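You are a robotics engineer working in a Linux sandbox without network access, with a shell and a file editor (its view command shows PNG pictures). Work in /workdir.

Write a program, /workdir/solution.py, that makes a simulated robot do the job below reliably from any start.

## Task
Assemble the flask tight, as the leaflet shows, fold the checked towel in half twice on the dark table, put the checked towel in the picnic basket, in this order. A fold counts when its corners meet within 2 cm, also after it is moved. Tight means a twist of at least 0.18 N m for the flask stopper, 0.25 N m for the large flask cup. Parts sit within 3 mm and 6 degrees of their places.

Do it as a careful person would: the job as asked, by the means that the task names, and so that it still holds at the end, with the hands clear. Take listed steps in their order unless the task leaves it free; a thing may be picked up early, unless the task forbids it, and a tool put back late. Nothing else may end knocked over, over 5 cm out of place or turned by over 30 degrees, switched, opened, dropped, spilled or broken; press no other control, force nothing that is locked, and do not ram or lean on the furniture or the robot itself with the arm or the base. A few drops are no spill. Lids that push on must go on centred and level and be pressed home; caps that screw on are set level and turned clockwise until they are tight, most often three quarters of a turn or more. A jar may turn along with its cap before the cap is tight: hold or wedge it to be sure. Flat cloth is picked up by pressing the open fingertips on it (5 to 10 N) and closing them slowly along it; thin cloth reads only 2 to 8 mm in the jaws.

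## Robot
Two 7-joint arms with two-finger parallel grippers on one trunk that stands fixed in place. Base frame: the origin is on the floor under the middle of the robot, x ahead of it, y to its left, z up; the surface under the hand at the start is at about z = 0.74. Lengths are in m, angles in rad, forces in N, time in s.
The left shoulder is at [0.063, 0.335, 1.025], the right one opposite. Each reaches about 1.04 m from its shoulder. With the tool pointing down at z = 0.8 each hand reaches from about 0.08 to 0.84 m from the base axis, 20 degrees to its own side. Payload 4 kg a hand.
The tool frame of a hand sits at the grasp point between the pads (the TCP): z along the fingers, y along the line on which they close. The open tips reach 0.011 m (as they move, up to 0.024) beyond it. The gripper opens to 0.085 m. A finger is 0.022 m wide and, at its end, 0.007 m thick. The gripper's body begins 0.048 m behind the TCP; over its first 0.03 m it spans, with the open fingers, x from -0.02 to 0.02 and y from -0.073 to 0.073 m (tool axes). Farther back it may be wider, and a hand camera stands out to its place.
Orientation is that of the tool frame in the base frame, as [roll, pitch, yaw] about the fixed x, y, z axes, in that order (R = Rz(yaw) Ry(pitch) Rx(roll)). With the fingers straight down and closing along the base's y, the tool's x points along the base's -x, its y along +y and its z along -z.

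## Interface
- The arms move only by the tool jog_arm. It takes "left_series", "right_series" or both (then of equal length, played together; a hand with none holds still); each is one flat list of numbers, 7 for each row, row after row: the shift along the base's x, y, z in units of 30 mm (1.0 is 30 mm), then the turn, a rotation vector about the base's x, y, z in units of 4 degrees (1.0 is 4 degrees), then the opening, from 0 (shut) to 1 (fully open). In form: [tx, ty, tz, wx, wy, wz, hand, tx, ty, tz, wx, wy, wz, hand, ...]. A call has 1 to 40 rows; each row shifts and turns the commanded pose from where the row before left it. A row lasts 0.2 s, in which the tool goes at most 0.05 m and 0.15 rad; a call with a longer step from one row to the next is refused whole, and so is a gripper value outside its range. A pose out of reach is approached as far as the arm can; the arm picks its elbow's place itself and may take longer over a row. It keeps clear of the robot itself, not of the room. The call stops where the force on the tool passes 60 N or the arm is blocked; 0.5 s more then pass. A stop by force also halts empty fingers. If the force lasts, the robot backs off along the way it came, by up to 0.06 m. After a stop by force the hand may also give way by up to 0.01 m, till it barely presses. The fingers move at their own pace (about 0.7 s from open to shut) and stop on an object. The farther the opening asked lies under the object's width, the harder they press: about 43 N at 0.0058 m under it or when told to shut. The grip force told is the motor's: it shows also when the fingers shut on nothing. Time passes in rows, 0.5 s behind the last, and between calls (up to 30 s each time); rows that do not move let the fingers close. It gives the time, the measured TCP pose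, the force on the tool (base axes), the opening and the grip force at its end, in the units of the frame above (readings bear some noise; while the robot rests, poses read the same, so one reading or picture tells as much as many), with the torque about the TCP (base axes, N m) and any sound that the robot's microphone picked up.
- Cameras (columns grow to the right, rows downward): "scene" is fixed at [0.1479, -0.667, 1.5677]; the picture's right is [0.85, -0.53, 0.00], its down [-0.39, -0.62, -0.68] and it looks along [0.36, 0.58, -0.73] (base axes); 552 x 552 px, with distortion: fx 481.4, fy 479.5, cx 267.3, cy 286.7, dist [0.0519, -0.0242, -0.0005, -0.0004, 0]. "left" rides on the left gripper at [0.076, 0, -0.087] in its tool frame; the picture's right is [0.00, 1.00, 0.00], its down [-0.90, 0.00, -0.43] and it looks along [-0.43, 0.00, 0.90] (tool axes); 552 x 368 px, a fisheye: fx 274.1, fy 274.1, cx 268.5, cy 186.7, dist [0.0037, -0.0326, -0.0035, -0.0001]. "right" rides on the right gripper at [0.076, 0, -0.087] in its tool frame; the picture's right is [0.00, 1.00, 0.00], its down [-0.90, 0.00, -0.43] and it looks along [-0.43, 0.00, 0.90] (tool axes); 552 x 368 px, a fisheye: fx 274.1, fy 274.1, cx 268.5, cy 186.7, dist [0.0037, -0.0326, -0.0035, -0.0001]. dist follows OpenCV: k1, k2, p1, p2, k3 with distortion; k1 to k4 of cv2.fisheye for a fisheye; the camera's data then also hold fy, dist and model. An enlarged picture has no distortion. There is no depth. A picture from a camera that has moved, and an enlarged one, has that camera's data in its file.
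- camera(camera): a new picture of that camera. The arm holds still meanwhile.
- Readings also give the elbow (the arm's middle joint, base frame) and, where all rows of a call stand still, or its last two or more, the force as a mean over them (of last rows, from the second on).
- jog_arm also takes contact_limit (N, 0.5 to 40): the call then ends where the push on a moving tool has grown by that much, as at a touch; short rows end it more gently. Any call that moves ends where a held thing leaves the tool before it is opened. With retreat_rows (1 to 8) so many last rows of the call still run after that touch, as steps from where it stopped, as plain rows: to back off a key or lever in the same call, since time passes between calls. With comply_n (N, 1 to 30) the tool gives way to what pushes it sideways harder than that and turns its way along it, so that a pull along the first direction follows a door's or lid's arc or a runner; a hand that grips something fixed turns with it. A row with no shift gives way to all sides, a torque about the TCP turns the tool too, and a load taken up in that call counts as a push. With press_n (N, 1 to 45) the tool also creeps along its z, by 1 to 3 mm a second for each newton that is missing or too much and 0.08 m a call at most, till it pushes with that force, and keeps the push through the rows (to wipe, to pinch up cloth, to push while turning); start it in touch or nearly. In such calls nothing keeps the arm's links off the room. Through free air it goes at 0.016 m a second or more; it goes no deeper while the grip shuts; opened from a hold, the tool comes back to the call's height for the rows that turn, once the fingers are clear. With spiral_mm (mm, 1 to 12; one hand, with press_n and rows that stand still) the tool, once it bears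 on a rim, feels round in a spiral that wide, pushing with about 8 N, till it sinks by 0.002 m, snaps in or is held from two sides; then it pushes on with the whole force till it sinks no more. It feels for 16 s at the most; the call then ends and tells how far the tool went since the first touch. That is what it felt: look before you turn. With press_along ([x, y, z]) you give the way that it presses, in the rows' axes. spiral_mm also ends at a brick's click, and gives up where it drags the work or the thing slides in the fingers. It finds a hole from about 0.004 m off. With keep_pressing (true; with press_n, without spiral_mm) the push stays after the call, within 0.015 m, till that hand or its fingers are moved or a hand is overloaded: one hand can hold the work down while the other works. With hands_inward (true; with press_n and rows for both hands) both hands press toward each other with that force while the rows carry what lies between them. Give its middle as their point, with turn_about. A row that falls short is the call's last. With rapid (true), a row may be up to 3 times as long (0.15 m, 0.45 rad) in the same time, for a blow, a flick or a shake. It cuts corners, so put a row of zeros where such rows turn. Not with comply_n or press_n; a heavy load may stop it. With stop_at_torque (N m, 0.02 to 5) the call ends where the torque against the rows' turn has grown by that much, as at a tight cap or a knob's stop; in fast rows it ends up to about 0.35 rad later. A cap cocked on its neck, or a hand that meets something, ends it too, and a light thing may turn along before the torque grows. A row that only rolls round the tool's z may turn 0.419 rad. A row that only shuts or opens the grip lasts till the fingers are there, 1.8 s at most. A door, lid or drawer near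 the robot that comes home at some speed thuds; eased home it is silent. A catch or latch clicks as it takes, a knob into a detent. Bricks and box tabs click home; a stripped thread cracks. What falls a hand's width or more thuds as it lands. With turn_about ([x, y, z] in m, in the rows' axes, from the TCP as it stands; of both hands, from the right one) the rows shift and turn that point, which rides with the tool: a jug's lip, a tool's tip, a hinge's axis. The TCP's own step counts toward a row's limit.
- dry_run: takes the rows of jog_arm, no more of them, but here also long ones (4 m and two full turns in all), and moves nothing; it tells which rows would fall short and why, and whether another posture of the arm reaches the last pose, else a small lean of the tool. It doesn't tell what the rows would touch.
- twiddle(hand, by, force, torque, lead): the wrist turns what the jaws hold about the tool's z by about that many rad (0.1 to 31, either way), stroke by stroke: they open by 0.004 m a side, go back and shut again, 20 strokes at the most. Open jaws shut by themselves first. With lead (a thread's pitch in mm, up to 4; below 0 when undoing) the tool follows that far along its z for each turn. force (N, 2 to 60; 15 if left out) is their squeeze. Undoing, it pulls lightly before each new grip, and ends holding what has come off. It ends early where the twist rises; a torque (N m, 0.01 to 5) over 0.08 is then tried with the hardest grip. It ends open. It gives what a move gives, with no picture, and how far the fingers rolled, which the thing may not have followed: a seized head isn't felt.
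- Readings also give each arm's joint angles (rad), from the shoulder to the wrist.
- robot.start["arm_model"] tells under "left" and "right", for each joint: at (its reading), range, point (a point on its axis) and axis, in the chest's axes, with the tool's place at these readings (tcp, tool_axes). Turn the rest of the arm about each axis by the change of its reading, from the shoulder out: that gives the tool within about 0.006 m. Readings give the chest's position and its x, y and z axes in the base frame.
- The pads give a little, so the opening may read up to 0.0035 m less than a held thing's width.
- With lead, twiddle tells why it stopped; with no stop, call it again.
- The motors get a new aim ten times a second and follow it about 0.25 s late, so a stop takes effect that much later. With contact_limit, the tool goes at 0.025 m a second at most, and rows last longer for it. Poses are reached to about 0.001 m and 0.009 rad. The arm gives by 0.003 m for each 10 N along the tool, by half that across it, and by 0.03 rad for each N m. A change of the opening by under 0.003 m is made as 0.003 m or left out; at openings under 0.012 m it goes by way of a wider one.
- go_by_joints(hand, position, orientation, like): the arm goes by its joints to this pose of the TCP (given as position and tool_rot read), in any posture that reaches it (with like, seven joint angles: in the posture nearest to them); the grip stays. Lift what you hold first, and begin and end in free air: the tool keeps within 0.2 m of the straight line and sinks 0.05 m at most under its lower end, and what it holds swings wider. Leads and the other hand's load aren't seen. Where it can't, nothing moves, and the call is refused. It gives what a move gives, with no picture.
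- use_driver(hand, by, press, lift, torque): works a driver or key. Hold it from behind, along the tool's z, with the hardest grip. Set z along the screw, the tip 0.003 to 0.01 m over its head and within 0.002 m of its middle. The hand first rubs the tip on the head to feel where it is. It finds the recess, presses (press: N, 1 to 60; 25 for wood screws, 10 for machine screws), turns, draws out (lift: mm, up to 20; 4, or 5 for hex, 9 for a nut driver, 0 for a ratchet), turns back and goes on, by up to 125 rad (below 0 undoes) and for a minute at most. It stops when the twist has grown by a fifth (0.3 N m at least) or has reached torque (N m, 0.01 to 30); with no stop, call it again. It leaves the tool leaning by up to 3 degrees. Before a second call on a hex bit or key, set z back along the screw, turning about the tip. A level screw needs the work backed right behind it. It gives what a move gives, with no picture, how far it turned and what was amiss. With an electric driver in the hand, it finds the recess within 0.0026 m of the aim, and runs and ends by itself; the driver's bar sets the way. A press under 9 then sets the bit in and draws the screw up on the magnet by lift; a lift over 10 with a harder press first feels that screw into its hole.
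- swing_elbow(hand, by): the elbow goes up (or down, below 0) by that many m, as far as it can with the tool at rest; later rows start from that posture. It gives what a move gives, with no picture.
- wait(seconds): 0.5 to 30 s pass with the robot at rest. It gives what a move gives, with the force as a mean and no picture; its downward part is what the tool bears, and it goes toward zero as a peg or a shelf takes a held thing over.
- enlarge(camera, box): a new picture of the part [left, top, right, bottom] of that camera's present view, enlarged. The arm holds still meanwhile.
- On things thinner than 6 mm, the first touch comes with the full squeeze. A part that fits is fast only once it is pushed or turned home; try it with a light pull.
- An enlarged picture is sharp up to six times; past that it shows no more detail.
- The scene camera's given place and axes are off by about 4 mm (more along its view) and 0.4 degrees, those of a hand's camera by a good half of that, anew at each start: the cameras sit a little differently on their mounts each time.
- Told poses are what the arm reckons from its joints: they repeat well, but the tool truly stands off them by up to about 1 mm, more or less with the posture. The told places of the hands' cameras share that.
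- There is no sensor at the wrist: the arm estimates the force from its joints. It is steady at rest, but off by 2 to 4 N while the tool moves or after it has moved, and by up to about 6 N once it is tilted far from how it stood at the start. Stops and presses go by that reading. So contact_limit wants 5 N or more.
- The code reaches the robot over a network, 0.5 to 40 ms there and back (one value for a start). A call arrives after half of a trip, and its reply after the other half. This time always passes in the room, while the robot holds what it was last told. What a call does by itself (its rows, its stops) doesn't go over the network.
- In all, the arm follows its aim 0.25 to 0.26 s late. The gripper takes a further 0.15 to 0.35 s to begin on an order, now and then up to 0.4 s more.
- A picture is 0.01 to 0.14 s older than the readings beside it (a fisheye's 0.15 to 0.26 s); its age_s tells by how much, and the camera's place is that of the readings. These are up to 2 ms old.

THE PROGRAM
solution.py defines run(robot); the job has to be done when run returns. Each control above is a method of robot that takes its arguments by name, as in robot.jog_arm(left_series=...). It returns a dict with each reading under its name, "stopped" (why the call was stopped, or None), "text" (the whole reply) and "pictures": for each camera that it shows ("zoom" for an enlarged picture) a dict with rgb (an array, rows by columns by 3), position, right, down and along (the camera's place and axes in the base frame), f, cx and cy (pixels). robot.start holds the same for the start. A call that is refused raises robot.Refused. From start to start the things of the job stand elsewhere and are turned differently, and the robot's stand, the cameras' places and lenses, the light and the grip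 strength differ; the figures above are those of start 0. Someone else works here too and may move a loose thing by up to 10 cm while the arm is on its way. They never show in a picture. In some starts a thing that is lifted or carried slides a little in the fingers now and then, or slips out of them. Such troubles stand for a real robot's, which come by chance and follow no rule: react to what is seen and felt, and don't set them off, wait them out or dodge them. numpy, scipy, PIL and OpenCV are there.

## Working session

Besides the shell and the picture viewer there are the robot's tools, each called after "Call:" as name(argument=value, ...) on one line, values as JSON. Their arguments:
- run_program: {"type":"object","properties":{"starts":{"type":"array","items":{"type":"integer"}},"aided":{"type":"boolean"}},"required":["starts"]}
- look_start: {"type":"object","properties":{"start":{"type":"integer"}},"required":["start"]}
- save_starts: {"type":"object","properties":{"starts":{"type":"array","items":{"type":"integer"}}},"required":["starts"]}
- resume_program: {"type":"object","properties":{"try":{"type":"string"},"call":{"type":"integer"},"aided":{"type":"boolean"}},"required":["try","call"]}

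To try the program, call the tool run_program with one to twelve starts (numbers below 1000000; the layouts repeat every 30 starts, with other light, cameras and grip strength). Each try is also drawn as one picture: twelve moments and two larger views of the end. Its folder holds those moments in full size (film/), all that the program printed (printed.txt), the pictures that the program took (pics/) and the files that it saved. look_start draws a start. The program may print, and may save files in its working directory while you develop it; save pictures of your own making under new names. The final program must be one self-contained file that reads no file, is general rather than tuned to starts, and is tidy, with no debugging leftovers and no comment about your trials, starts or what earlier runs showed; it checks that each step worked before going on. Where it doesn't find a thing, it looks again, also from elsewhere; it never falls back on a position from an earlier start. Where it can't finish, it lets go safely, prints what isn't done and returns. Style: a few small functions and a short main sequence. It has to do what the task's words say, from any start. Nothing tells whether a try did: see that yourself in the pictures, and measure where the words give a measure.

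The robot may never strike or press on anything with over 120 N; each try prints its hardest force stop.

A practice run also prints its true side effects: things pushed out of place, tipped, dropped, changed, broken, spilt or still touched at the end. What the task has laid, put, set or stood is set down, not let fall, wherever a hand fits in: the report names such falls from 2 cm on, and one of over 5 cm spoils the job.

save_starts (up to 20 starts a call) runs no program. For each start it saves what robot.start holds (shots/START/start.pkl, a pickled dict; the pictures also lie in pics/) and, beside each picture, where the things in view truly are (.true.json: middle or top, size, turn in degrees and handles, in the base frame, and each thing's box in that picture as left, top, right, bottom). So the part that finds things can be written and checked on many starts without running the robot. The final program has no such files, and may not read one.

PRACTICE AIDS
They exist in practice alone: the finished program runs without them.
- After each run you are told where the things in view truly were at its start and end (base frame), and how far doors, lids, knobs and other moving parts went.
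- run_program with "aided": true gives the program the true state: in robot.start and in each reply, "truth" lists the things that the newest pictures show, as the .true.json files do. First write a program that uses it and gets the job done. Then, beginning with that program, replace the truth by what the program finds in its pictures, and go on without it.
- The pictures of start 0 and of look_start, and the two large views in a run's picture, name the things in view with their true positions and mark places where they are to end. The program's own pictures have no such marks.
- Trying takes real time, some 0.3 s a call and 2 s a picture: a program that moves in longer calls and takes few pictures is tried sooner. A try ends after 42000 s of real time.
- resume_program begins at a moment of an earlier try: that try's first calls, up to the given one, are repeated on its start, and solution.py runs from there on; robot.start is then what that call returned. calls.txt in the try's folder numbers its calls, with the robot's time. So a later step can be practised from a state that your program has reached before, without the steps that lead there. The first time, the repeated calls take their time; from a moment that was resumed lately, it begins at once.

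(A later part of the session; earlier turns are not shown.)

```bash
cd /workdir; cat src/f_towel*; cat dev/x35.py
```

```text
# ---------------------------------------------------------------- spreading, folding and packing the towel

PATIENCE = 6000                             # seconds after which the towel is given up


def check_time(arms):
    if arms[0].clock > PATIENCE:
        raise Failure("the towel kept coming out askew")


def spans(outline):
    """The towel's width at three distances from its near edge, and its depth at three places."""
    ahead, left, centre = outline.ahead, outline.left, outline.centre
    hem = outline.edge(centre, -ahead)
    return (np.array([outline.chord(hem + depth * ahead, left) for depth in (0.04, 0.13, 0.21)]),
            np.array([outline.chord(centre + out * outline.size[1] * left, ahead) for out in (-0.42, 0, 0.42)]))


def lies_open(outline):
    """Whether the towel shows its whole length and breadth, but for a far hem that may be turned back."""
    widths, depths = spans(outline)
    log("    widths", np.round(widths, 3), "depths", np.round(depths, 3))
    return np.all(np.abs(widths - LONG) < 0.012) and np.all((depths > 0.255) & (depths < SHORT + 0.012))


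def long_middle(outline):
    """The left and the right end of the open towel's long middle line, or False if its checks don't bear that out."""
    hem = np.array([outline.edge(outline.centre + out * outline.left, -outline.ahead) for out in (0.17, 0, -0.17)])
    line = outline.middle_line(hem + (SHORT / 2 - 0.002) * outline.ahead, outline.ahead)
    return line is not None and [outline.edge(end, unit(end - other)) for end, other in (line[::2], line[::-2])]


def corners_clean(arms, table, outline, end, slack):
    """Whether neither of the near (-1) or the far (1) corners is turned in."""
    return all(Corner(arm, table, outline, end, -arm.winding).miss < slack for arm in arms)


def lies_narrow(outline):
    """Whether the towel lies as it would with a short hem turned over."""
    widths, depths = spans(outline)
    return 0.345 < widths.min() < LONG - 0.012 and np.ptp(widths) < 0.05 and np.median(depths) > 0.24


def hem_poses(arms, table, outline, first, second):
    """Poses in which the hands pinch the towel at two vertices, the left one's first; None if they can't.
    Jaws that close across a hem crease it, so they close along whatever may be a short hem if they can,
    and they keep off the very corners of a long one.
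    A folded towel is pinched farther in, which takes its top layer only."""
    axis, inward = ABREAST + wrap(bearing(second - first) - ABREAST), outline.inward(first, second)
    inboard = (second - first) * 0.085 * (length(second - first) > 0.42)
    places = [outline.inside(vertex + 0.006 * inward, 0.035 if outline.folded else 0.015)
              for vertex in (first + inboard, second - inboard)]
    across, along = (axis, axis + np.pi), (axis + np.pi / 2,) * 2
    for yaws, pitch in ((across if length(second - first) > SHORT + 0.035 else along, 0), (across, 0.35)):
        poses = {arm: stance(arm, table, at(xy, 0), yaw, pitch) for arm, xy, yaw in zip(arms, places, yaws)}
        if (all(pose is not None and length(pose[1][1:]) < 0.55 for pose in poses.values())
                and length(places[1] - places[0]) > 0.18 and arms_gap(poses) > 0.185):
            return poses
    return None


def best_poses(arms, table, outline, luck):
    """Poses for both hands at the ends of a long hem, or what comes nearest to that; None if there are none."""
    def merit(first, second):
        aslant = abs(wrap(bearing(second - first) - ABREAST))
        return outline.hem_likeness(first, second) - 2 * (first[0] + second[0]) - 0.1 * aslant + luck()

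    pairs = [(first, second) for first in outline.vertices for second in outline.vertices
             if length(first - second) > 0.2 and first[1] - second[1] > -0.2 * length(first - second)]
    pairs.sort(key=lambda pair: -merit(*pair))
    return next(filter(None, (hem_poses(arms, table, outline, *pair) for pair in pairs[:12])), None)


def end_poses(arms, table, outline, side):
    """Poses for both hands at the ends of the left (1) or the right (-1) short hem, or None."""
    corners = [outline.corner(end, side)[0] for end in (side, -side)]
    return hem_poses(arms, table, outline, *corners) or hem_poses(arms, table, outline, *corners[::-1])


def pinch_near(arms, table, outline, tip):
    """Pinch the towel near this place with the nearer hand."""
    xy = outline.inside(tip, 0.035 if outline.folded else 0.02)
    arm, other = sorted(arms, key=lambda arm: length(xy - arm.shoulder[:2]))
    rest(other, table)
    poses = {arm: stance(arm, table, at(xy, 0), bearing(xy - arm.shoulder[:2]))}
    mark([xy])
    approach(poses)
    pinch(poses)


def spread_once(arms, table, zone, outline, luck, by_end):
    """Lay the towel out anew with both hands or, if it is too small a heap for that, pinch it with one."""
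    poses = by_end and end_poses(arms, table, outline, by_end) or best_poses(arms, table, outline, luck)
    if poses is None:
        return pinch_near(arms, table, outline, max(outline.vertices, key=lambda tip: outline.corner_likeness(tip) + luck()))
    mark([pose[0] for pose in poses.values() if pose])
    approach(poses)
    pinch(poses)
    carrier = Carrier(arms, table)
    by_far_hem = heading(carrier.axis + np.pi / 2) @ (outline.centre - carrier.middle) < 0
    carrier.stretch(zone)
    if carrier.span > SHORT:
        carrier.lay(zone.y, SHORT, zone.far - 0.035)
    else:
        carrier.lay_sideways(zone, np.pi / 2 if by_far_hem and np.ptp(carrier.yaws) < 1 else -np.pi / 2)
    release(arms)


def shed(arms, table, zone):
    """If a hand still holds the towel, lay it out with that hand; end with both hands open."""
    keeper = holding(arms)[-1:]
    release([arm for arm in arms if arm not in keeper and arm.width == 0], BITE)
    for arm in keeper:
        trail(arm, arms[arms[0] is arm], table, zone)


def finger_pose(tip, attitude, width, side):
    """The pose that puts the left (1) or the right (-1) fingertip at this point."""
    return tip - tool_axes(attitude) @ [0, side * width / 2, tip_reach(width)], np.array(attitude, float)


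def stroke(arm, table, anchor, outward, widths=np.linspace(0.013, JAWS, 13)):
    """Press down and work the jaws so that one finger stays at the anchor and the other wipes outward."""
    attitude = [wrap(bearing(outward) + arm.winding * np.pi / 2), 0, 0]
    widths = [widths[0]] * 5 + [*widths] + [widths[-1]] * 2
    poses = [finger_pose(at(anchor, 0.01), attitude, width, -arm.winding) for width in widths]
    if not all(arm.reaches(*pose, 0.003) for pose in poses) or hand_room(table, poses, max(widths)) < 0:
        return log("    no stroke")
    if length(arm.aim - poses[0][0]) > 0.15:
        approach({arm: poses[0]})
    arm.width = widths[0]
    follow({arm: [(poses[0][0] + height * UP, poses[0][1]) for height in (0.04, 0.015, 0)]}, pause=2)
    arm.call("jog_arm", **{f"{arm.side}_series": arm.rows(poses, widths)}, press_n=6, press_along=[0, 0, -1])
    arm.width = widths[-1]
    arm.resync()
    st([arm], "stroked")
    lift([arm], 0.04)


def smooth(arms, table, outline, depths):
    """Stroke both ends of the towel outward at these distances from its near edge, to open a hem that is turned over."""
    for arm, outward in zip(arms, (outline.left, -outline.left)):
        hem = outline.edge(outline.centre + 0.13 * outward, -outline.ahead)
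        for inner in (hem + depth * outline.ahead for depth in depths):
            stroke(arm, table, outline.edge(inner, outward) - (LONG - outline.chord(inner, outward) + 0.028) * outward, outward)


def dress_corners(arms, table, outline):
    """Stroke the near corners outward if they are turned in, and crimp them so that they don't curl up."""
    for arm in arms:
        if not arm.lens_error.any():
            calibrate_on_checks(arm, table, outline.centre - 0.13 * arm.winding * outline.left)
        corner = Corner(arm, table, outline, -1, -arm.winding)
        outward = -unit(corner.inward.sum(0))
        if corner.miss > 0.006:
            stroke(arm, table, corner.tip - 0.06 * outward, outward)
        crimp(arm, table, outline, corner)


def spread_out(arms, table, zone, dice):
    """Lay the towel out again and again till it lies flat; returns the ends of its long middle line then."""
    dressed, smoothed, smoothings = False, False, 0
    for done in range(25):
        check_time(arms)
        outline, slack = see_towel(arms, table, zone), min(0.0003 * done, 0.004)
        try:
            line, narrow = lies_open(outline) and long_middle(outline), lies_narrow(outline)
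            if line and dressed and corners_clean(arms, table, outline, -1, 0.0065 + slack):
                return line
            if line and not dressed and corners_clean(arms, table, outline, 1, 0.0095 + slack):
                dressed = True
                dress_corners(arms, table, outline)
            elif narrow and not smoothed:
                dressed, smoothed, smoothings = False, True, smoothings + 1
                smooth(arms, table, outline, (0.19, 0.11, 0.025) if smoothings % 2 else np.arange(0.02, 0.2, 0.04))
            else:
                dressed, smoothed, by_end = False, False, dice.choice((1, -1)) if narrow and smoothings % 4 == 0 else 0
                spread_once(arms, table, zone, outline, lambda: 0.03 * min(done, 12) * dice.normal(), by_end)
        except Mishap as mishap:
            print(f"{mishap}; trying again")
            log("MISHAP", mishap)
        shed(arms, table, zone)
    raise Mishap("the towel would not lie flat")


def fold_lengthwise(arms, table, zone, line):
    """Pinch both ends of the long middle line, so that the halves hang together, and lay them down."""
    inward = unit(line[1] - line[0])
    poses = {arm: stance(arm, table, at(end + 0.014 * way, 0), bearing(way))
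             for arm, end, way in zip(arms, line, (inward, -inward))}
    flat(arms, line)
    approach(poses)
    pinch(poses, 0.041)
    carrier = Carrier(arms, table)
    carrier.carry([(carrier.middle, SHORT / 2 + 0.01, carrier.axis)])
    carrier.lay(zone.y, SHORT / 2, np.clip(0.56, table.front + 0.2, zone.far - 0.06), 0.012, 0.4)
    release(arms)


def short_middle(outline):
    """The near and the far end of the strip's short middle line."""
    guess = np.mean([outline.edge(outline.centre + 0.04 * outline.ahead, way) for way in (outline.left, -outline.left)], 0)
    line = outline.middle_line(guess[None], outline.left)
    if line is None:
        raise Mishap("the strip's checks are out of step with its ends")
    return [outline.edge(line[0], way) for way in (-outline.ahead, outline.ahead)]


def open_side(zone):
    """On which side, left (1) or right (-1), the second fold leaves the towel's corners; that is the near hand's."""
    return -1 if zone.y > -0.03 else 1


def fold_across(arms, table, zone, outline):
    """Raise the strip's short middle line from its far end, clamp the sloping ridge near the hems, and lift it level."""
    def on_ridge(arm, rise, slope, short=0.0, back=0.0):
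        along, depth, pitch = holds[arm]
        attitude = np.array([bearing(ahead), pitch + slope, 0])
        crest = at(hems - back * ahead, rise) + along * np.append(np.cos(slope) * ahead, np.sin(slope))
        return crest + (depth - short - tip_reach(0)) * tool_axes(attitude)[:, 2], attitude

    (far, near), (hems, fold), ahead = arms[::-open_side(zone)], short_middle(outline), outline.ahead
    holds = {far: (length(fold - hems) - 0.017, 0.02, -0.37), near: (0.04, 0.018, 0.15)}
    start = fold - 0.017 * ahead - 0.001 * far.winding * outline.left
    poses = {far: stance(far, table, at(start, 0), bearing(ahead), -0.22), near: on_ridge(near, 0, 0.55, 0.07, 0.03)}
    strip(arms, outline, hems)
    approach(poses)
    pinch({far: poses[far]}, 0.046, 0.003)
    follow({far: [on_ridge(far, 0.002, slope) for slope in (0.3, 0.42, 0.55)]}, step=0.015)
    squeeze(far)
    near.width = 0.06
    if V["kind"]:
        follow({far: [on_ridge(far, 0.03, 0.5)], near: [on_ridge(near, 0.01, 0.55, 0.07, 0.03)]}, step=0.015, pause=1)
    follow({far: [on_ridge(far, 0.002, 0.75)], near: [on_ridge(near, 0.002, 0.75, 0.07, 0.02)]}, step=0.015)
    follow({near: [on_ridge(near, 0.002, 0.75, short) for short in (0.055, 0)]}, step=0.02, pause=1)
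    peek(near, "astride %d" % V["k"], r=0.07)
    near.grip(0)
    squeeze(near)
    st(arms, "clamped"); rel(arms, "d:clamped")
    if near.opening > 0.007:
        release(arms, 0.04)
        raise Mishap("the ridge of the second fold came out double")
    back = max(hems[0] - 0.4, 0)
    stations = (0.015, 0.55), (0.035, 0.35), (0.1, 0.12, 0, max(back - 0.03, 0)), (LONG / 2 + 0.025, 0.12, 0, back)
    follow({arm: [on_ridge(arm, *station) for station in stations] for arm in arms}, step=0.02)
    carrier, square = Carrier(arms, table), ABREAST + 0.2 * far.winding
    carrier.keep_pitches()
    carrier.carry([(carrier.middle, LONG / 2 + 0.01, axis) for axis in (carrier.axis, square)], step=0.025, pause=2)
    rel(arms, "turned")
    carrier.lay(np.clip(0.05, zone.y, zone.y + 0.1), LONG / 2, table.front + 0.225, 0.006, 0.45, square)
    rel(arms, "F2 laid")
    release(arms)


def fits(outline, size, slack):
    """Whether the towel is a rectangle of this depth and width, with nothing sticking out by more than the slack."""
    excess = outline.size - size
    log("    fits", excess, outline.area / np.prod(size), "skew", bearing(outline.ahead))
    return np.all((excess > -0.012) & (excess < slack)) and outline.area > 0.94 * np.prod(size)


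def folded_well(arm, table, outline, end, side, floor):
    """Whether the corners meet in the given corner of the outline; as time goes by, less margin is asked for."""
    limit = 0.0172 + 0.004 * arm.clock / PATIENCE
    return fits(outline, (LONG / 2, SHORT / 2), 0.018) and corner_gap(arm, table, outline, end, side, floor) < limit


def fold_twice(arms, table, zone, dice):
    """Spread the towel out and fold it in half both ways; returns its outline then."""
    fold_lengthwise(arms, table, zone, spread_out(arms, table, zone, dice))
    outline = see_towel(arms, table, zone); gaps(arms[0])
    if not fits(outline, (SHORT / 2, LONG), (0.011, 0.022)):
        raise Mishap("the first fold came out askew")
    fold_across(arms, table, zone, outline)
    outline = see_towel(arms, table, zone); gaps(arms[0])
    rest(arms[0], table)
    if not folded_well(arms[1], table, outline, -1, open_side(zone), 0.001):
        pinch_near(arms, table, outline, outline.corner(-1, open_side(zone))[0])
        raise Mishap("the corners of the second fold don't meet")
    return outline


def drift(before, after, wood, xy, most):
    """How far the checks round this place have moved toward the robot between two pictures from one place."""
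    points = Grid(xy - [most + 0.03, 0.038], xy + [0.03, 0.038], 0.001).level(0.006)
    first, second = (tones(sample(view, points), wood)[..., 1] for view in (before, after))
    _, match, _, (column, row) = cv2.minMaxLoc(cv2.matchTemplate(second, first[-55:-5, 8:-8], cv2.TM_CCOEFF_NORMED))
    log("    drift", match, row - len(first) + 55, column - 8)
    if match < 0.5:
        raise Mishap("the towel went out of sight")
    return 0.001 * np.array([row - len(first) + 55, column - 8])


def push_out(arms, table, outline, overhang):
    """Push the folded towel by its fold till its hems overhang the table's edge; returns the middle of the hems."""
    def behind(xy, height):
        return at(xy, height) - tip_reach(JAWS) * tool_axes(leaning)[:, 2], leaning

    pusher, watcher = arms
    rest(watcher, table)
    hems, fold = (outline.edge(outline.centre, way * outline.ahead) for way in (-1, 1))
    leaning, looking = np.array([bearing(outline.ahead), 0.5, 0]), np.array([0, 0.3, 0])
    watcher.go(draw_in(watcher, lens_over(at((table.front + 0.12, hems[1] - 0.26), 0), looking, 0.36), looking), looking)
    if not follow({pusher: [behind(fold + out * outline.ahead, height)
                            for out, height in ((0.022, 0.08), (0.022, 0.02), (0.022, 0.007), (0.008, 0.007))]}, pause=2):
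        raise Mishap("the hand did not get behind the towel")
    before = watcher.picture()
    for _ in range(8):
        step = min(hems[0] - table.front + overhang, 0.028)
        if step < 0.002:
            follow({pusher: [(pusher.aim + shift, leaning) for shift in ([0.015, 0, 0.003], [0.015, 0, 0.12])]})
            return hems
        pusher.go(pusher.aim - [step, 0, 0], step=0.008, pause=3)
        after = watcher.picture()
        hems, before = hems + drift(before, after, wood_colour(after), hems + [0.062, -0.025], step), after
        rel(arms, "pushed %.0f" % (1000 * (hems[0] - table.front)))
    raise Mishap("the towel did not slide")


def clamp_hems(arm, table, y, roll, dip):
    """Get one finger under the overhanging hems, raise them and shut the jaws on all layers."""
    def lower_tip(out, height, width=JAWS):
        return finger_pose(at((table.front - out, y), height), attitude, width, -1)

    for lean in (0, 0.15, 0.3, 0.45):
        attitude = np.array([np.pi / 2, -lean, -roll])
        way = [lower_tip(*place) for place in ((0.045, 0.1), (0.042, 0), (0.034, -0.9 * dip), (0.006, -dip),
                                               (0.006, -0.7 * dip), (0.01, -0.3 * dip), (0.008, 0.003))]
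        if all(arm.reaches(*pose, 0.005) for pose in way):
            break
    travel(arm, table, *way[0])
    if not follow({arm: way[1:]}, step=0.011):
        raise Mishap("the finger did not get under the towel")
    peek(arm, "under", at((table.front, y), 0), 0.06)
    widths = [*np.arange(0.075, 0, -0.01), 0, 0]
    poses = [lower_tip(0.008, 0.004, max(width, 0.004)) for width in widths]
    arm.call("jog_arm", **{f"{arm.side}_series": arm.rows(poses, widths)})
    arm.aim = poses[-1][0]
    arm.grip(0)
    squeeze(arm)
    st([arm], "clamped"); peek(arm, "clamped", r=0.06)
    if not 0.0036 < arm.opening < 0.007:
        release([arm], 0.04)
        raise Mishap("the jaws did not get the towel's four layers")


def lay_in_basket(arm, table):
    """Lift the clamped towel, draw it over the basket's near rim and along its floor."""
    def along_basket(stations):
        centre, angle = table.basket
        return [stance(arm, table, at(centre + along * heading(angle), height), angle - np.pi / 2, lean, -roll)
                for along, height, roll in stations]

    def carry(route, **options):
        if not follow({arm: route}, **options) or not holding([arm], 0.003):
            raise Mishap("the towel did not follow the hand")

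    tips, (yaw, lean, roll) = tips_of(arm)[:2], arm.attitude
    carry([stance(arm, table, at(tips + [back, 0], height), yaw, lean, share * roll)
           for back, height, share in ((0.005, 0.04, 0.9), (0.05, 0.14, 0.4), (0.11, 0.22, 0), (0.11, 0.28, 0))], pause=2)
    rel([arm], "lifted")
    carry(along_basket([(-0.185, 0.28, 0)]), pause=3)
    table.set_basket(find_basket([arm.picture()]) or table.basket)
    carry(along_basket([(-0.185, 0.28, 0), (-0.185, 0.22, 0)]), pause=2)
    carry(along_basket([(-0.13, 0.19, 0), (-0.03, 0.12, -0.05), (0.03, 0.06, -0.1), (0.072, 0.022, -0.15)]), step=0.02)
    rel([arm], "in basket")
    release([arm], 0.03)


def see_basket(arms, table):
    """The towel's outline as seen from above the basket and the share of it that lies inside, or (None, 0)."""
    rest(arms[0], table)
    (x, y), _ = table.basket
    try:
        outline = see_towel(arms[1:], table, Zone(x - 0.16, x + 0.185, y, WICKER))
    except Mishap:
        return None, 0
    return outline, table.in_basket(outline.grid.xy[outline.mask]).mean()


def pack(arms, table, zone, outline):
    """Take the folded towel by all its layers and lay it in the basket; the robot's stand may leave little room for that."""
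    left, right = arms
    overhang, roll, dip = (0.03, 0.7, 0.036) if table.front > STAND + 0.09 else (0.026, 0.55, 0.02)
    hems = push_out(arms, table, outline, overhang)
    rest(left, table)
    clamp_hems(right, table, hems[1], roll, dip)
    lay_in_basket(right, table)
    outline, inside = see_basket(arms, table)
    log("    inside", inside); gaps(left)
    if inside < 0.98 or not folded_well(right, table, outline, 1, -open_side(zone), 0.006):
        raise Mishap("the towel does not lie well folded in the basket")


def fetch(arms, table, zone):
    """Bring the towel back to the zone if it is still held or lies in the basket."""
    shed(arms, table, zone)
    outline, inside = see_basket(arms, table)
    if inside > 0.15:
        pinch_near(arms, table, outline, outline.corner(1, -open_side(zone))[0])
        shed(arms, table, zone)
CAP=7200
def check_time(arms):
    if _t.time()-T0>CAP: raise Failure('time')
def new_attempt(arms,k):
    V['k']=k; V['kind']=(V['layout']//2+k)%2; log('ATTEMPT',k,'kind',V['kind'],'t',arms[0].clock,'real',round(_t.time()-T0))
def slim(v): return {k:x for k,x in v.items()}
def keep_corner(arm,c):
    V['nc']=n=V.get('nc',0)+1; t=corners(arm); z=None
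    if t is not None: d=length(t[:,:2]-c.tip); z=np.round(1000*(t[d<0.04,2]-TABLE)),np.round(1000*d[d<0.04])
    log('    corner',n,arm.side[0],'miss %.1f'%(1000*c.miss),'true z, off',z)
    pickle.dump((c.views,c.rough,c.inward,t,V['k']),open('corner%d.pkl'%n,'wb'))
def keep_top(arm,view,centre,sides,lines):
    log('    flap %.3f'%np.percentile(lines,99.5)); pickle.dump((view,centre,sides,corners(arm)),open('top%d.pkl'%V['nc'],'wb')); keep(view,'top %d'%V['k'],corners(arm))
def flat(arms,line):
    c=scene(arms[0],'FLAT'); near=c[np.argsort(c[:,0])[:2],:2]; near=near[np.argsort(-near[:,1])]
    log('   F1 aim',[round(1000*(length(e-n)-SHORT/2),1) for e,n in zip(line,near)])
def strip(arms,o,hems):
    c=scene(arms[0],'STRIP'); log('   F2 aim off',round(1000*(c[:,:2].mean(0)-hems)@o.left,1))
def true_z(arm,xy):
    arm.call('camera',camera='scene'); c=corners(arm); k=np.argmin(length(c[:,:2]-xy)); return c[k]
def crimp_as(kind,arm,table,c):
    a,b=c.inward
    if kind==2: out=-unit(a+b); anchor,w,d=c.tip-0.042*out,0.034,0.008
    else: out=-a; anchor,w,d=c.tip+0.048*a+0.014*b,0.043,(0.008,0.013)[kind]
    stroke(arm,table,anchor,out,[*np.linspace(0.013,w,6),w,w-d/2,w-d,w-d])
def crimp(arm,table,outline,corner):
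    for end in (-1,1):
        if end>0 and spans(outline)[1][1+arm.winding]<SHORT-0.016: continue
        for n in range(3):
            if end<0: corner=Corner(arm,table,outline,end,-arm.winding,(0,0.1)); h=corner.height()
            elif n==0: corner=Corner(arm,table,outline,end,-arm.winding); h=np.nan
            p=true_z(arm,corner.tip)
            if p[2]-TABLE<0.0045 and (n or end>0 or (V['layout']+V['k'])%3): log('   CRIMP none',end,arm.side[0],'z %.0f seen %.0f'%(1000*(p[2]-TABLE),1000*h)); break
            V['cr']=V.get('cr',V['layout'])+1; kind=V['cr']%3; crimp_as(kind,arm,table,corner); q=true_z(arm,corner.tip)
            log('   CRIMP',kind,end,arm.side[0],'n',n,'z %.0f seen %.0f -> %.0f'%(1000*(p[2]-TABLE),1000*h,1000*(q[2]-TABLE)),'moved',np.round(1000*corner.inward@(q-p)[:2]))
_pack=pack
def pack(arms,*a):
    _pack(arms,*a); log('SUCCESS',arms[0].clock,round(_t.time()-T0))
    if _t.time()-T0<CAP-2000: raise Mishap('done')
def safe(f):
    def g(*a,**k):
        try: return f(*a,**k)
        except Failure: raise
        except Exception:
            import traceback; log('DEVERR',traceback.format_exc()[-600:])
    return g
for _n in 'keep_corner keep_top flat strip crimp record mark peek gaps rel'.split(): globals()[_n]=safe(globals()[_n])
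```

```bash
cd /workdir; cat src/e_cloth.py src/g_main.py
```

```text
# ---------------------------------------------------------------- seeing the towel

LONG, SHORT = 0.43, 0.313                   # the towel's sides
CHECK = 0.0391                              # the period of its checks
STRIPE = 0.008                              # from each of its middle lines to the middle of the next red stripe
PATCH = Grid([-0.024] * 2, [0.036] * 2, 0.0004).xy      # cells round one of its corners, counted along its sides

# What the towel lies on. mix: of tones, in which it stands out from that; reach: cells within which its rim is sought.
Ground = namedtuple("Ground", "mix reach")
WOOD, WICKER = Ground((1, -0.5, -1.3), 20), Ground((1, 2, 1), 3)

# A stretch in which to look for the towel: its limits along x and its middle along y.
Zone = namedtuple("Zone", "near far y ground", defaults=[WOOD])


def look_down(arms, zone):
    """Pictures from these hands, high over the near and the far part of the zone, so that no glare is in all."""
    for arm in arms:
        arm.width = JAWS
    follow({arm: [(draw_in(arm, at(arm.aim, max(arm.aim[2] - TABLE, 0.2)), arm.attitude), arm.attitude)]
            for arm in arms}, step=0.045)
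    views, apart = [], 0.17 * (len(arms) - 1)
    for ahead, pitch in ((0.08, 0.4), (0.25, 0)):
        attitude = np.array([0, pitch, 0])
        places = {arm: lens_over(at((zone.near + ahead, zone.y - apart * arm.winding), 0), attitude, 0.42) for arm in arms}
        follow({arm: [(draw_in(arm, place, attitude), attitude)] for arm, place in places.items()}, step=0.045, pause=3)
        views += [arm.picture() for arm in arms]
    for arm in filter(elbow_astray, arms):
        log("elbow reset", arm.side, arm.read("joint angles"))
        arm.swing(arm.aim, arm.attitude)
    return views


def look_closely(arm, table, xy, toward, shifts):
    """Enlarged pictures of a place, taken above it and shifted so far to the side that lies this way."""
    def places(attitude):
        aside = tool_axes(attitude)[:, 1]
        return [lens_over(point, attitude) + np.copysign(shift, aside[:2] @ toward) * aside for shift in shifts]

    point, views = at(xy, 0.004), []
    room, attitude = best_attitude(arm, table, places, arm.width, LEANS)
    if room <= 0:
        raise Mishap("the towel is out of the camera's reach")
    for place in places(attitude):
        travel(arm, table, place, attitude, pause=3)
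        views.append(arm.close_up(point, 0.04))
    return views


def calibrate_on_checks(arm, table, xy):
    def sight():
        views.append(np.sqrt(sample(arm.close_up(at(xy, 0), 0.04), grid.level(0.002))))
        match = cv2.matchTemplate(views[-1], views[0][40:-40, 40:-40], cv2.TM_CCOEFF_NORMED)
        return grid.places(np.array(cv2.minMaxLoc(match)[3]))[0]

    grid, views = Grid(xy - 0.03, xy + 0.03, 0.0003), []
    calibrate(arm, table, at(xy, 0.002), sight)


def local_mean(values, cells, blur):
    """Around each cell of a grid, the mean of the values in the chosen cells."""
    return ndimage.gaussian_filter(values * cells, blur) / (ndimage.gaussian_filter(1.0 * cells, blur) + 1e-9)


def checked_cells(light, red, blue, allowed):
    """The largest patch of cells that lie between cream squares in most of these level views."""
    seen = ~light.mask
    paler = ndimage.gaussian_filter(red.data, (0, 7, 7)) - ndimage.gaussian_filter(red.data, (0, 1, 1))
    cream = ((red < -0.15) & (paler > 0.04) & (red + blue < 0.03) & (light > -1.1)).filled(False) & allowed
    checked = [morph(morph(squares, cv2.MORPH_OPEN, 1), cv2.MORPH_CLOSE, 11) for squares in cream]
    pieces = blobs(morph(np.sum(checked & seen, 0) > 0.55 * seen.sum(0), cv2.MORPH_OPEN, 2))
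    if not pieces or pieces[0].sum() < 1000:
        raise Mishap("the towel is not to be seen")
    return ndimage.binary_fill_holes(pieces[0])


def towel_cells(light, red, blue, on_table, mix, reach):
    """The checked cells and all up to the rim round them, in a mix of tones that evens out checks and glare."""
    wicker = morph(np.ma.median(red + blue, 0).filled(0) < -0.25, cv2.MORPH_OPEN, 5)
    foreign = morph(wicker, cv2.MORPH_DILATE, 2) | light.mask.all(0)
    core = checked_cells(light, red, blue, on_table & ~foreign)
    outside = foreign | ~morph(core, cv2.MORPH_DILATE, 18)
    mixed = cv2.GaussianBlur(np.ma.median(mix[0] * light + mix[1] * red + mix[2] * blue, 0).filled(-1), (0, 0), 0.7)
    ground = local_mean(mixed, on_table & ~foreign & ~morph(core, cv2.MORPH_DILATE, 11), 12)
    bright = mixed > np.maximum(ground + 0.2, (ground + local_mean(mixed, core, 12)) / 2)
    inside = largest(morph(core | bright & ~outside, cv2.MORPH_ERODE, 1))
    image = cv2.merge([np.uint8(np.clip(100 + 120 * mixed, 0, 255))] * 3)
    cells = cv2.watershed(image, np.int32(np.where(inside, 2, outside | ~morph(inside, cv2.MORPH_DILATE, reach)))) == 2
    return ndimage.binary_fill_holes(largest(morph(morph(cells, cv2.MORPH_CLOSE, 2), cv2.MORPH_OPEN, 1)))


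class Outline:
    """The towel as seen from above: the cells that it covers, and which way its checks run."""

    def __init__(self, views, table, zone):
        self.grid = grid = Grid((zone.near - 0.04, zone.y - 0.62), (zone.near + 0.46, zone.y + 0.45), 0.002)
        points = grid.level(0.003)
        x = grid.xy[..., 0]
        seen = np.array([in_view(view, points) for view in views]) & (x > zone.near - 0.02) & (x < zone.far)
        layers = [tones(cv2.blur(sample(view, points), (2, 2)), wood_colour(view)) for view in views]
        light, red, blue = (np.ma.array(tone, mask=~seen) for tone in np.moveaxis(layers, -1, 0))
        self.mask = towel_cells(light, red, blue, x > zone.near + 0.008, *zone.ground)
        self.handy = (x > zone.near + 0.03) & (x < zone.far - 0.04) & (table.grid.lookup(table.to_clutter, grid.xy) > 0.035)
        self.area = self.mask.sum() * grid.pitch ** 2
        self.depth = (ndimage.distance_transform_edt(self.mask) - ndimage.distance_transform_edt(~self.mask)) * grid.pitch
        redness = red.mean(0).filled(0)
        self.checks = (redness - redness[self.mask].mean()) * (self.depth > 0.004)
        waves = {angle: np.exp(2j * np.pi / CHECK * grid.xy @ heading(angle)) for angle in np.arange(12) * np.pi / 12}
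        self.grain = sum(np.exp(4j * angle) * np.abs(ndimage.gaussian_filter(self.checks * wave, 10)) ** 2
                         for angle, wave in waves.items())
        self.clear = 0.3 * np.percentile(np.abs(self.grain[self.mask]), 90)
        cells = cv2.findNonZero(self.mask.astype(np.uint8))
        self.vertices = grid.places(cv2.approxPolyDP(cv2.convexHull(cells), 4, True))
        box = grid.places(cv2.boxPoints(cv2.minAreaRect(cells)))
        self.centre = box.mean(0)
        self.ahead = unit(max(box - np.roll(box, 1, 0), key=lambda side: side[0] / length(side)))
        self.left = heading(bearing(self.ahead) + np.pi / 2)
        self.size = np.ptp(box @ np.transpose([self.ahead, self.left]), axis=0)
        self.folded = 0.88 * self.size.prod() < self.area < 0.56 * LONG * SHORT

    def edge(self, start, direction):
        """Where a ray from this place leaves the towel."""
        across = np.multiply.outer(np.linspace(-0.02, 0.02, 11), heading(bearing(direction) + np.pi / 2))
        rays = start + across[:, None] + np.multiply.outer(np.arange(0.0005, 0.3, 0.001), direction)
        return start + direction * 0.001 * np.median((self.grid.lookup(self.depth, rays) > 0).sum(1))

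    def chord(self, through, direction):
        """How wide the towel is along this line."""
        return length(self.edge(through, direction) - self.edge(through, -direction))

    def inside(self, xy, inset):
        """The place nearest to this one that lies so far inside the towel, and where a hand can pinch it."""
        places = self.grid.xy[(self.depth >= min(inset, self.depth.max())) & self.handy]
        if not len(places):
            return self.inside(xy, inset - 0.01) if inset > 0.01 else xy
        return places[np.argmin(length(places - xy))]

    def middle_line(self, guesses, across):
        """These places, shifted onto the towel's middle line by the stripe beside it; None if they are too far off."""
        offsets = self.grid.xy[self.mask] - guesses[:, None]
        waves = np.exp(2j * np.pi / CHECK * offsets @ across - (length(offsets) / 0.04) ** 2) @ self.checks[self.mask]
        shifts = np.angle(waves) / (2 * np.pi) * CHECK
        shifts -= np.copysign(STRIPE, np.median(shifts))
        log("    stripe", np.round(1000 * shifts, 1))
        return guesses + np.outer(shifts, across) if np.abs(shifts).max() < 0.9 * STRIPE else None

    def along_checks(self, places, angle):
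        """From 1 where clear checks run at this angle, over 0 where they are blurred, to -1 where they cross it."""
        grain = self.grid.lookup(self.grain, places)
        return np.mean(np.cos(np.angle(grain) - 4 * angle) * np.minimum(np.abs(grain) / self.clear, 1))

    def corner_likeness(self, vertex):
        """How much a vertex looks like one of the towel's own corners, from 0 to 1."""
        offsets = self.grid.xy[self.mask] - vertex
        offsets = offsets[(length(offsets) < 0.07) & (length(offsets) > 0.025)]
        spread = len(offsets) * self.grid.pitch ** 2 / (0.07 ** 2 - 0.025 ** 2) * 2
        inward = bearing(offsets.sum(0))
        squareness = 1 - abs(spread - 1.62) / 0.7
        return max(squareness, 0) * max(self.along_checks(vertex + 0.05 * heading(inward), inward + np.pi / 4), 0)

    def hem_likeness(self, first, second):
        """How much the line between two vertices looks like a long hem, by its length, course, checks and ends."""
        span, angle, line = length(second - first), bearing(second - first), np.linspace(first, second, 13)[2:-2]
        astray = np.mean(np.abs(self.grid.lookup(self.depth, line)))
        beside = line + 0.025 * self.inward(first, second)
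        hem = max(self.along_checks(beside, angle), 0) * max(1 - astray / 0.025, 0)
        ends = [self.corner_likeness(vertex) for vertex in (first, second)]
        short = min(ends) * (abs(span - SHORT) < 0.02)
        return hem * (1.6 * min(span / LONG, 1) - 2 * short) + 0.8 * sum(ends) - abs(span - LONG) / 0.25

    def inward(self, first, second):
        """The direction from the line between two vertices into the towel."""
        across = heading(bearing(second - first) + np.pi / 2)
        return across if across @ (self.centre - first) > 0 else -across

    def corner(self, end, side):
        """Where the near (-1) or far (1) edge meets the left (1) or right (-1) one, and how far the cloth stays from there."""
        outward = end * self.ahead, side * self.left
        cells = self.grid.xy[self.mask]
        inner = cells[np.argmax(cells @ sum(outward))] - 0.045 * sum(outward)
        xy = sum(self.edge(inner, direction) for direction in outward) - inner
        return xy, -float(self.grid.lookup(self.depth, xy))


def see_towel(arms, table, zone):
    views = look_down(arms, zone)
    outline = Outline(views, table, zone)
    record(arms, views, table, zone, outline)
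    return outline


def corner_cells(rgb):
    """Which cells of a patch round a corner show cloth."""
    depth = PATCH.min(-1)
    image = tones(rgb, np.median(rgb[depth > 0.012], 0))
    seeds = np.select([image[..., 0] + image[..., 1] < -0.55, depth > 0.012, depth > 0, depth > -0.017],
                      [cv2.GC_BGD, cv2.GC_FGD, cv2.GC_PR_FGD, cv2.GC_PR_BGD], cv2.GC_BGD)
    cv2.setRNGSeed(0)
    labels = cv2.grabCut(np.uint8(np.clip(160 + image * [100, 200, 200], 0, 255)), np.uint8(seeds),
                         None, None, None, 3, cv2.GC_INIT_WITH_MASK)[0]
    return largest(morph(morph(labels % 2, cv2.MORPH_CLOSE, 4), cv2.MORPH_OPEN, 3))


class Corner:
    """A corner of an outline as seen from close by: where its sides meet, and how far the cloth stays from there."""

    def __init__(self, arm, table, outline, end, side, shifts=(0,)):
        self.rough, rough_miss = outline.corner(end, side)
        self.inward = np.array([-end * outline.ahead, -side * outline.left])
        self.views = look_closely(arm, table, self.rough, self.inward.sum(0), shifts)
        self.cloth = corner_cells(self.patch(self.views[0], 0.005, 0.8))
        offset = PATCH[self.cloth & (PATCH.max(-1) < 0.028)].min(0, initial=0.028)
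        self.tip, self.cells = self.rough + offset @ self.inward, PATCH - offset
        self.miss = max(length(self.cells[self.cloth]).min(), rough_miss - 0.01)
        keep_corner(arm, self)

    def patch(self, view, height, blur):
        points = np.dstack([self.rough + PATCH @ self.inward, np.full(PATCH.shape[:2], TABLE + height)])
        return cv2.GaussianBlur(sample(view, points), (0, 0), blur)

    def height(self):
        """How high the cloth stands near the tip: the level at which the edges in two views fall together."""
        def agreement(level):
            first, second = (np.concatenate(np.gradient(np.log(self.patch(view, level, 2) + 8), axis=(0, 1)), -1)
                             for view in self.views)
            both, *each = (ndimage.gaussian_filter((a * b).sum(-1), 7) for a, b in ((first, second), (first,) * 2, (second,) * 2))
            return both / np.sqrt(np.prod(each, 0) + 1e-18)

        levels = np.arange(0, 0.034, 0.001)
        match = np.array([agreement(level) for level in levels])
        sure = self.cloth & (self.cells.sum(-1) < 0.025) & (match.max(0) > 0.78)
        return np.percentile(levels[match.argmax(0)][sure], 95) if sure.sum() > 40 else levels[-1]


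def shows_flap(arm, table, centre, sides):
    """Whether the dark line under a raised edge runs anywhere across the top of the folded towel."""
    middle, attitude = at(centre, 0.008), np.array([0, 0.25, 0])
    travel(arm, table, draw_in(arm, lens_over(middle, attitude, 0.35), attitude), attitude, pause=3)
    points = middle + Grid((-0.084, -0.056), (0.084, 0.056), 0.0007).xy @ np.column_stack([sides, (0, 0)])
    view = arm.close_up(middle, 0.15)
    red = np.log(cv2.GaussianBlur(sample(view, points)[..., 0], (0, 0), 1) + 1)
    lines = cv2.morphologyEx(red, cv2.MORPH_BLACKHAT, disc(5))
    keep_top(arm, view, centre, sides, lines)
    return np.percentile(lines, 99.5) > 0.08


def corner_gap(arm, table, outline, end, side, floor):
    """How far apart the folded towel's corners may lie at most, by their stack and the sides that run to it."""
    stack = Corner(arm, table, outline, end, side, (0, 0.1))
    tips = np.array([Corner(arm, table, outline, *which).tip for which in ((-end, side), (end, -side))])
    depth, width = ((tips - stack.tip) * stack.inward).sum(1)
    level = max(np.hypot(1.6 * (depth - 0.211), abs(width - SHORT / 2) + 0.004), 2.2 * stack.miss)
    gap = max(level, np.hypot(0.8 * level, stack.height() - floor))
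    log("   GAP %.1f level %.1f L %.1f W %.1f miss %.1f height %.1f" % tuple(1000 * np.array([gap, level, depth, width, stack.miss, stack.height() - floor])))
    return np.inf if shows_flap(arm, table, tips.mean(0), stack.inward) else gap


# ---------------------------------------------------------------- handling cloth

BITE = 0.05                                 # how much cloth a pinch gathers
ABREAST = -np.pi / 2                        # bearing from the left hand to the right one when they are side by side
TILTS = sorted(((pitch, roll) for pitch in np.arange(-0.9, 1, 0.1) for roll in np.arange(-0.9, 1, 0.1)),
               key=lambda tilt: np.hypot(*tilt))[:250]


def tips_of(arm):
    return arm.position + tip_reach(arm.width) * arm.axes[:, 2]


def stance(arm, table, tips, yaw, pitch=0, roll=0):
    """The pose that puts the shut fingertips at this point, as near to this attitude as can be, or None."""
    for turn in (0, 0.3, -0.3, 0.7, -0.7, 1.2, -1.2):
        for tilt in TILTS:
            attitude = np.array([yaw + turn, pitch + tilt[0], roll + tilt[1]])
            position = tips + 0.011 * abs(np.sin(attitude[1])) * UP - tip_reach(0) * tool_axes(attitude)[:, 2]
            if (arm.reaches(position, attitude) and arm.posture(position, attitude)[5] > 0.2
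                    and hand_room(table, [(position, attitude)], BITE) > 0.003):
                return position, attitude
    return None


def follow(routes, step=0.03, pause=0, **options):
    """Lead the arms through their poses in step with each other; True if they got to the end."""
    paths = {arm: [(arm.aim, arm.attitude)] for arm in routes}
    for goals in zip(*routes.values()):
        if any(goal is None for goal in goals):
            raise Mishap("the towel is out of reach")
        count = max(len(arm.line(*goal, step, start=paths[arm][-1])) for arm, goal in zip(routes, goals))
        for arm, goal in zip(routes, goals):
            paths[arm] += arm.line(*goal, count=count, start=paths[arm][-1])
    return play({arm: poses[1:] + poses[-1:] * pause for arm, poses in paths.items()}, **options)


def lift(arms, height, **options):
    return follow({arm: [(arm.aim + height * UP, arm.attitude)] for arm in arms}, **options)


def arms_gap(poses):
    """The least distance between the middle lines of the two forearms and hands in these poses."""
    lines = []
    for arm, (position, attitude) in poses.items():
        along = tool_axes(attitude)[:, 2]
        wrist, lean = position - 0.31 * along, arm.posture(position, attitude)[1]
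        elbow = arm.shoulder + UPPER * np.append(np.sin(lean) * heading(bearing(wrist - arm.shoulder)), np.cos(lean))
        lines.append(np.vstack([np.linspace(elbow, wrist, 9), np.linspace(wrist, position - 0.1 * along, 6)]))
    return length(lines[0][:, None] - lines[1]).min()


def holding(arms, least=0.0012):
    return [arm for arm in arms if arm.width == 0 and arm.opening > least]


def squeeze(arm):
    """Give the order to shut anew if the fingers have stalled before they press."""
    if arm.read("finger_force") < 20:
        arm.grip(0.0035)
        arm.grip(0)


def gather(poses, bite):
    """Press the open fingertips on the cloth, close them along it and lift it a little."""
    for arm in poses:
        if arm.width == 0:
            arm.go(poses[arm][0] + 0.004 * UP)
        arm.width = bite
    follow({arm: [(position + height * UP, attitude) for height in (0.03, 0.008)]
            for arm, (position, attitude) in poses.items()}, pause=2)
    widths = [bite] * 5 + [*np.arange(bite - 0.006, 0.002, -0.006), 0, 0, 0]
    rows = [float(value) for width in widths for value in (0, 0, 0, 0, 0, 0, width / JAWS)]
    next(iter(poses)).call("jog_arm", **{f"{arm.side}_series": rows for arm in poses},
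                           press_n=9, press_along=[0, 0, -1])
    for arm in poses:
        arm.width = 0
        arm.resync()
    lift(poses, 0.004, pause=2)
    for arm in poses:
        squeeze(arm)
    lift(poses, 0.016, step=0.015, pause=1)
    st(poses, "lifted %d" % (1000 * bite))


def approach(poses):
    """Bring the hands over their poses, each from its own side."""
    if any(pose is None for pose in poses.values()):
        raise Mishap("the towel is out of reach")
    for arm in poses:
        arm.width = BITE
    if not follow({arm: [(draw_in(arm, position + [0, -0.07 * arm.winding, 0.17], attitude), attitude),
                         (position + 0.06 * UP, attitude)] for arm, (position, attitude) in poses.items()}, step=0.045):
        raise Mishap("the hands were stopped on their way to the towel")


def pinch(poses, bite=BITE, least=0.0012):
    """Pinch the cloth under the hands; one that gets less than it should tries a wider bite."""
    for wider in (0, 0.005, 0.012, 0.02):
        gather({arm: pose for arm, pose in poses.items() if not holding([arm], least)}, bite + wider)
        if holding(poses, 0.015):
            break
        if len(holding(poses, least)) == len(poses):
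            return
    release(list(poses), 0.035)
    raise Mishap("the fingers did not get the towel")


def release(arms, width=0.022):
    if not arms:
        return
    for arm in arms:
        arm.width = width
    lift(arms, 0)
    follow({arm: [(arm.aim - 0.07 * arm.axes[:, 2], arm.attitude)] for arm in arms}, step=0.02)


class Carrier:
    """Two hands that hold the towel between them and turn with it."""

    def __init__(self, arms, table):
        self.arms, self.table, self.tilts = arms, table, np.zeros((2, 2))
        self.yaws = [arm.attitude[0] - self.axis for arm in arms]
        self.span = self.distance

    @property
    def middle(self):
        return np.mean([tips_of(arm)[:2] for arm in self.arms], 0)

    @property
    def distance(self):
        return length(tips_of(self.arms[1]) - tips_of(self.arms[0]))

    @property
    def axis(self):
        return ABREAST + wrap(bearing(tips_of(self.arms[1]) - tips_of(self.arms[0])) - ABREAST)

    def keep_pitches(self):
        self.tilts[:, 0] = [arm.attitude[1] for arm in self.arms]

    def go(self, stations, **options):
        """Lead the hands through (middle, height, axis) stations; True if they got to the end."""
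        return follow({arm: [stance(arm, self.table, at(middle + side * self.span * heading(axis), height),
                                    yaw + axis, *tilt) for middle, height, axis in stations]
                       for arm, side, yaw, tilt in zip(self.arms, (-0.5, 0.5), self.yaws, self.tilts)}, **options)

    def carry(self, stations, **options):
        if not self.go(stations, **options) or len(holding(self.arms)) < 2:
            raise Mishap("the towel did not follow both hands")

    def stretch(self, zone):
        """Lift the towel over the zone and draw the hands apart till it is taut."""
        over = np.array([self.table.front + 0.13, zone.y])
        self.span -= 0.01
        if self.span < SHORT:
            self.keep_pitches()
        self.carry([(self.middle, 0.2, (self.axis + ABREAST) / 2), (over, 0.38, ABREAST)], step=0.04)
        self.span = 0.53
        self.go([(over, 0.38, ABREAST)], contact_limit=5)
        self.span = self.distance - 0.008
        st(self.arms, f"taut {self.span:.3f}")

    def lean(self, axis, swings):
        """From now on swing each hand's fingertips by so many rad along x and y, while the hands stand on this axis."""
        for yaw, tilt, swing in zip(self.yaws, self.tilts, swings):
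            tilt += [heading(yaw + axis + side) @ swing for side in (0, np.pi / 2)]

    def lay(self, y, hang, end, height=0.004, lean=0.0, axis=ABREAST):
        """Let the towel hang before the table and draw it up over the edge, which smooths it, as far as x = end.
        Where that is too near for the whole towel, a last pull upward fetches the rest."""
        def stations(*places):
            return [(np.array([x, y]), z, axis) for x, z in places]

        front = self.table.front
        before, shortfall = max(front - 0.07, (front + STAND) / 2), max(front + hang - 0.018 - end, 0)
        self.carry(stations((before, hang + 0.02)), pause=4)
        self.carry(stations((before, 0.42 * hang), (front - 0.02, 0.36 * hang), (front + 0.06, 0.05)))
        self.lean(axis, [(-lean, 0)] * 2)
        self.carry(stations((end - max(0.03 - 3 * shortfall, 0), height + 0.02 + 2 * shortfall), (end, height)))

    def lay_sideways(self, zone, turn):
        """Turn the towel so far and draw it out from right to left, with the hands leaning apart."""
        x, axis = min(self.table.front + 0.18, zone.far - 0.035 - self.span / 2), ABREAST + turn
        self.lean(axis, [(0.3, 0.5 * arm.winding) for arm in self.arms])
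        self.carry([(np.array([x - 0.03, zone.y - 0.1]), 0.47, axis - turn / 2), (np.array([x, zone.y - 0.25]), 0.47, axis)], pause=3)
        self.carry([(np.array([x, zone.y + y]), z, axis) for y, z in ((-0.13, 0.3), (0, 0.17), (0.12, 0.05), (0.22, 0.008))])


def trail(arm, other, table, zone):
    """Lay the towel out with one hand, from that arm's side of the zone to the other."""
    rest(other, table)
    x = table.front + 0.16
    stations = [(tips_of(arm), 0.25)] + [((x, zone.y + arm.winding * y), z) for y, z in
                                         ((-0.2, 0.46), (-0.1, 0.4), (0.17, 0.06), (0.24, 0.015))]
    follow({arm: [stance(arm, table, at(xy, z), bearing(xy[:2] - arm.shoulder[:2])) for xy, z in stations]}, step=0.04)
    release([arm])
    rest(arm, table)


# ---------------------------------------------------------------- the job

def towel_zone(table, basket):
    """The stretch between the basket and the things on the left; the towel is struck from the clutter."""
    x, y = np.moveaxis(table.grid.xy, -1, 0)
    table.set_clutter(table.clutter & (y > basket[0][1] + 0.6))
    left = y[table.clutter & ~table.tall & (x < table.front + 0.33)].min(initial=9)
    middle = max(basket[0][1] + 0.385, min(0, left - 0.3))
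    table.set_basket(basket)
    leaflet = x[table.tall & (np.abs(y - middle) < 0.3)].min(initial=9)
    return Zone(table.front, min(table.front + 0.355, leaflet - 0.004), middle)


def park_flask(arms, table, zone):
    """Stand the flask well away from the zone, unless it is there already."""
    def distance(xy):
        return np.hypot(np.maximum(xy[..., 0] - zone.far, 0), np.maximum(xy[..., 1] - zone.y - 0.25, 0)).clip(0, 0.22)

    flask = table.things[FLASK.name]
    if flask.tilt != 0 or distance(flask.xy) < 0.22:
        spots = table.spots(FLASK.name, flask.xy, 0)
        spots = spots[spots[:, 1] > zone.y]
        move(arms, table, FLASK.name, spots[np.argsort(-distance(spots), kind="stable")])


def make_room(arms, flask):
    """Survey the table anew and clear a zone on it for the towel; returns (table, zone)."""
    for _ in range(3):
        views = survey(arms)
        table, basket = Table(views), find_basket(views)
        pickle.dump(views, open("survey2.pkl", "wb"))
        if basket:
            table.parts[FLASK.name], table.things[FLASK.name] = flask.part, flask
            table.wipe(flask.xy, FLASK.radius)
            zone = towel_zone(table, basket)
            log("zone", zone, table.front, table.back, basket, "true", true_table(V["layout"])[1], LAYOUTS[V["layout"]]["table"], LAYOUTS[V["layout"]]["basket"])
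            rest_both(arms, table)
            persist(arms, table, park_flask, zone)
            log("parked", table.things[FLASK.name].xy, arms[0].readings["clock"])
            rest_both(arms, table)
            return table, zone
    raise Failure("the basket is nowhere to be seen")


def fold_and_pack(arms, table, zone):
    """Fold the towel and lay it in the basket, beginning anew whenever a check fails."""
    dice = np.random.default_rng(0)
    for attempt in itertools.count():
        check_time(arms)
        new_attempt(arms, attempt)
        try:
            if attempt:
                fetch(arms, table, zone)
            pack(arms, table, zone, fold_twice(arms, table, zone, dice))
            return rest_both(arms, table)
        except Mishap as mishap:
            print(f"{mishap}; beginning the towel anew")
            log("REDO", mishap)


def hands_off(arms):
    """Lower what a hand still holds till it touches something, let go, and draw the hand back."""
    for arm in arms:
        arm.resync()
        if arm.width == 0:
            arm.go(at(arm.aim, min(arm.aim[2] - TABLE, 0.03)), contact_limit=6)
        arm.grip(JAWS)
        arm.go(arm.aim - 0.1 * arm.axes[:, 2])


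def run(robot):
    readings = dict(robot.start)
    arms = Arm(robot, "left", readings), Arm(robot, "right", readings)
    to_do = "assemble the flask, fold the towel, put it in the basket"
    begin(arms)
    try:
        get_ready(arms)
        flask = assemble(arms)
        to_do = "fold the towel, put it in the basket"
        fold_and_pack(arms, *make_room(arms, flask))
    except Failure as failure:
        log("FAILED", failure); show(arms[0], "end"); show(arms[1], "end")
        with suppress(Mishap):
            hands_off(arms)
        print(f"Not done: {to_do} ({failure}).")
```

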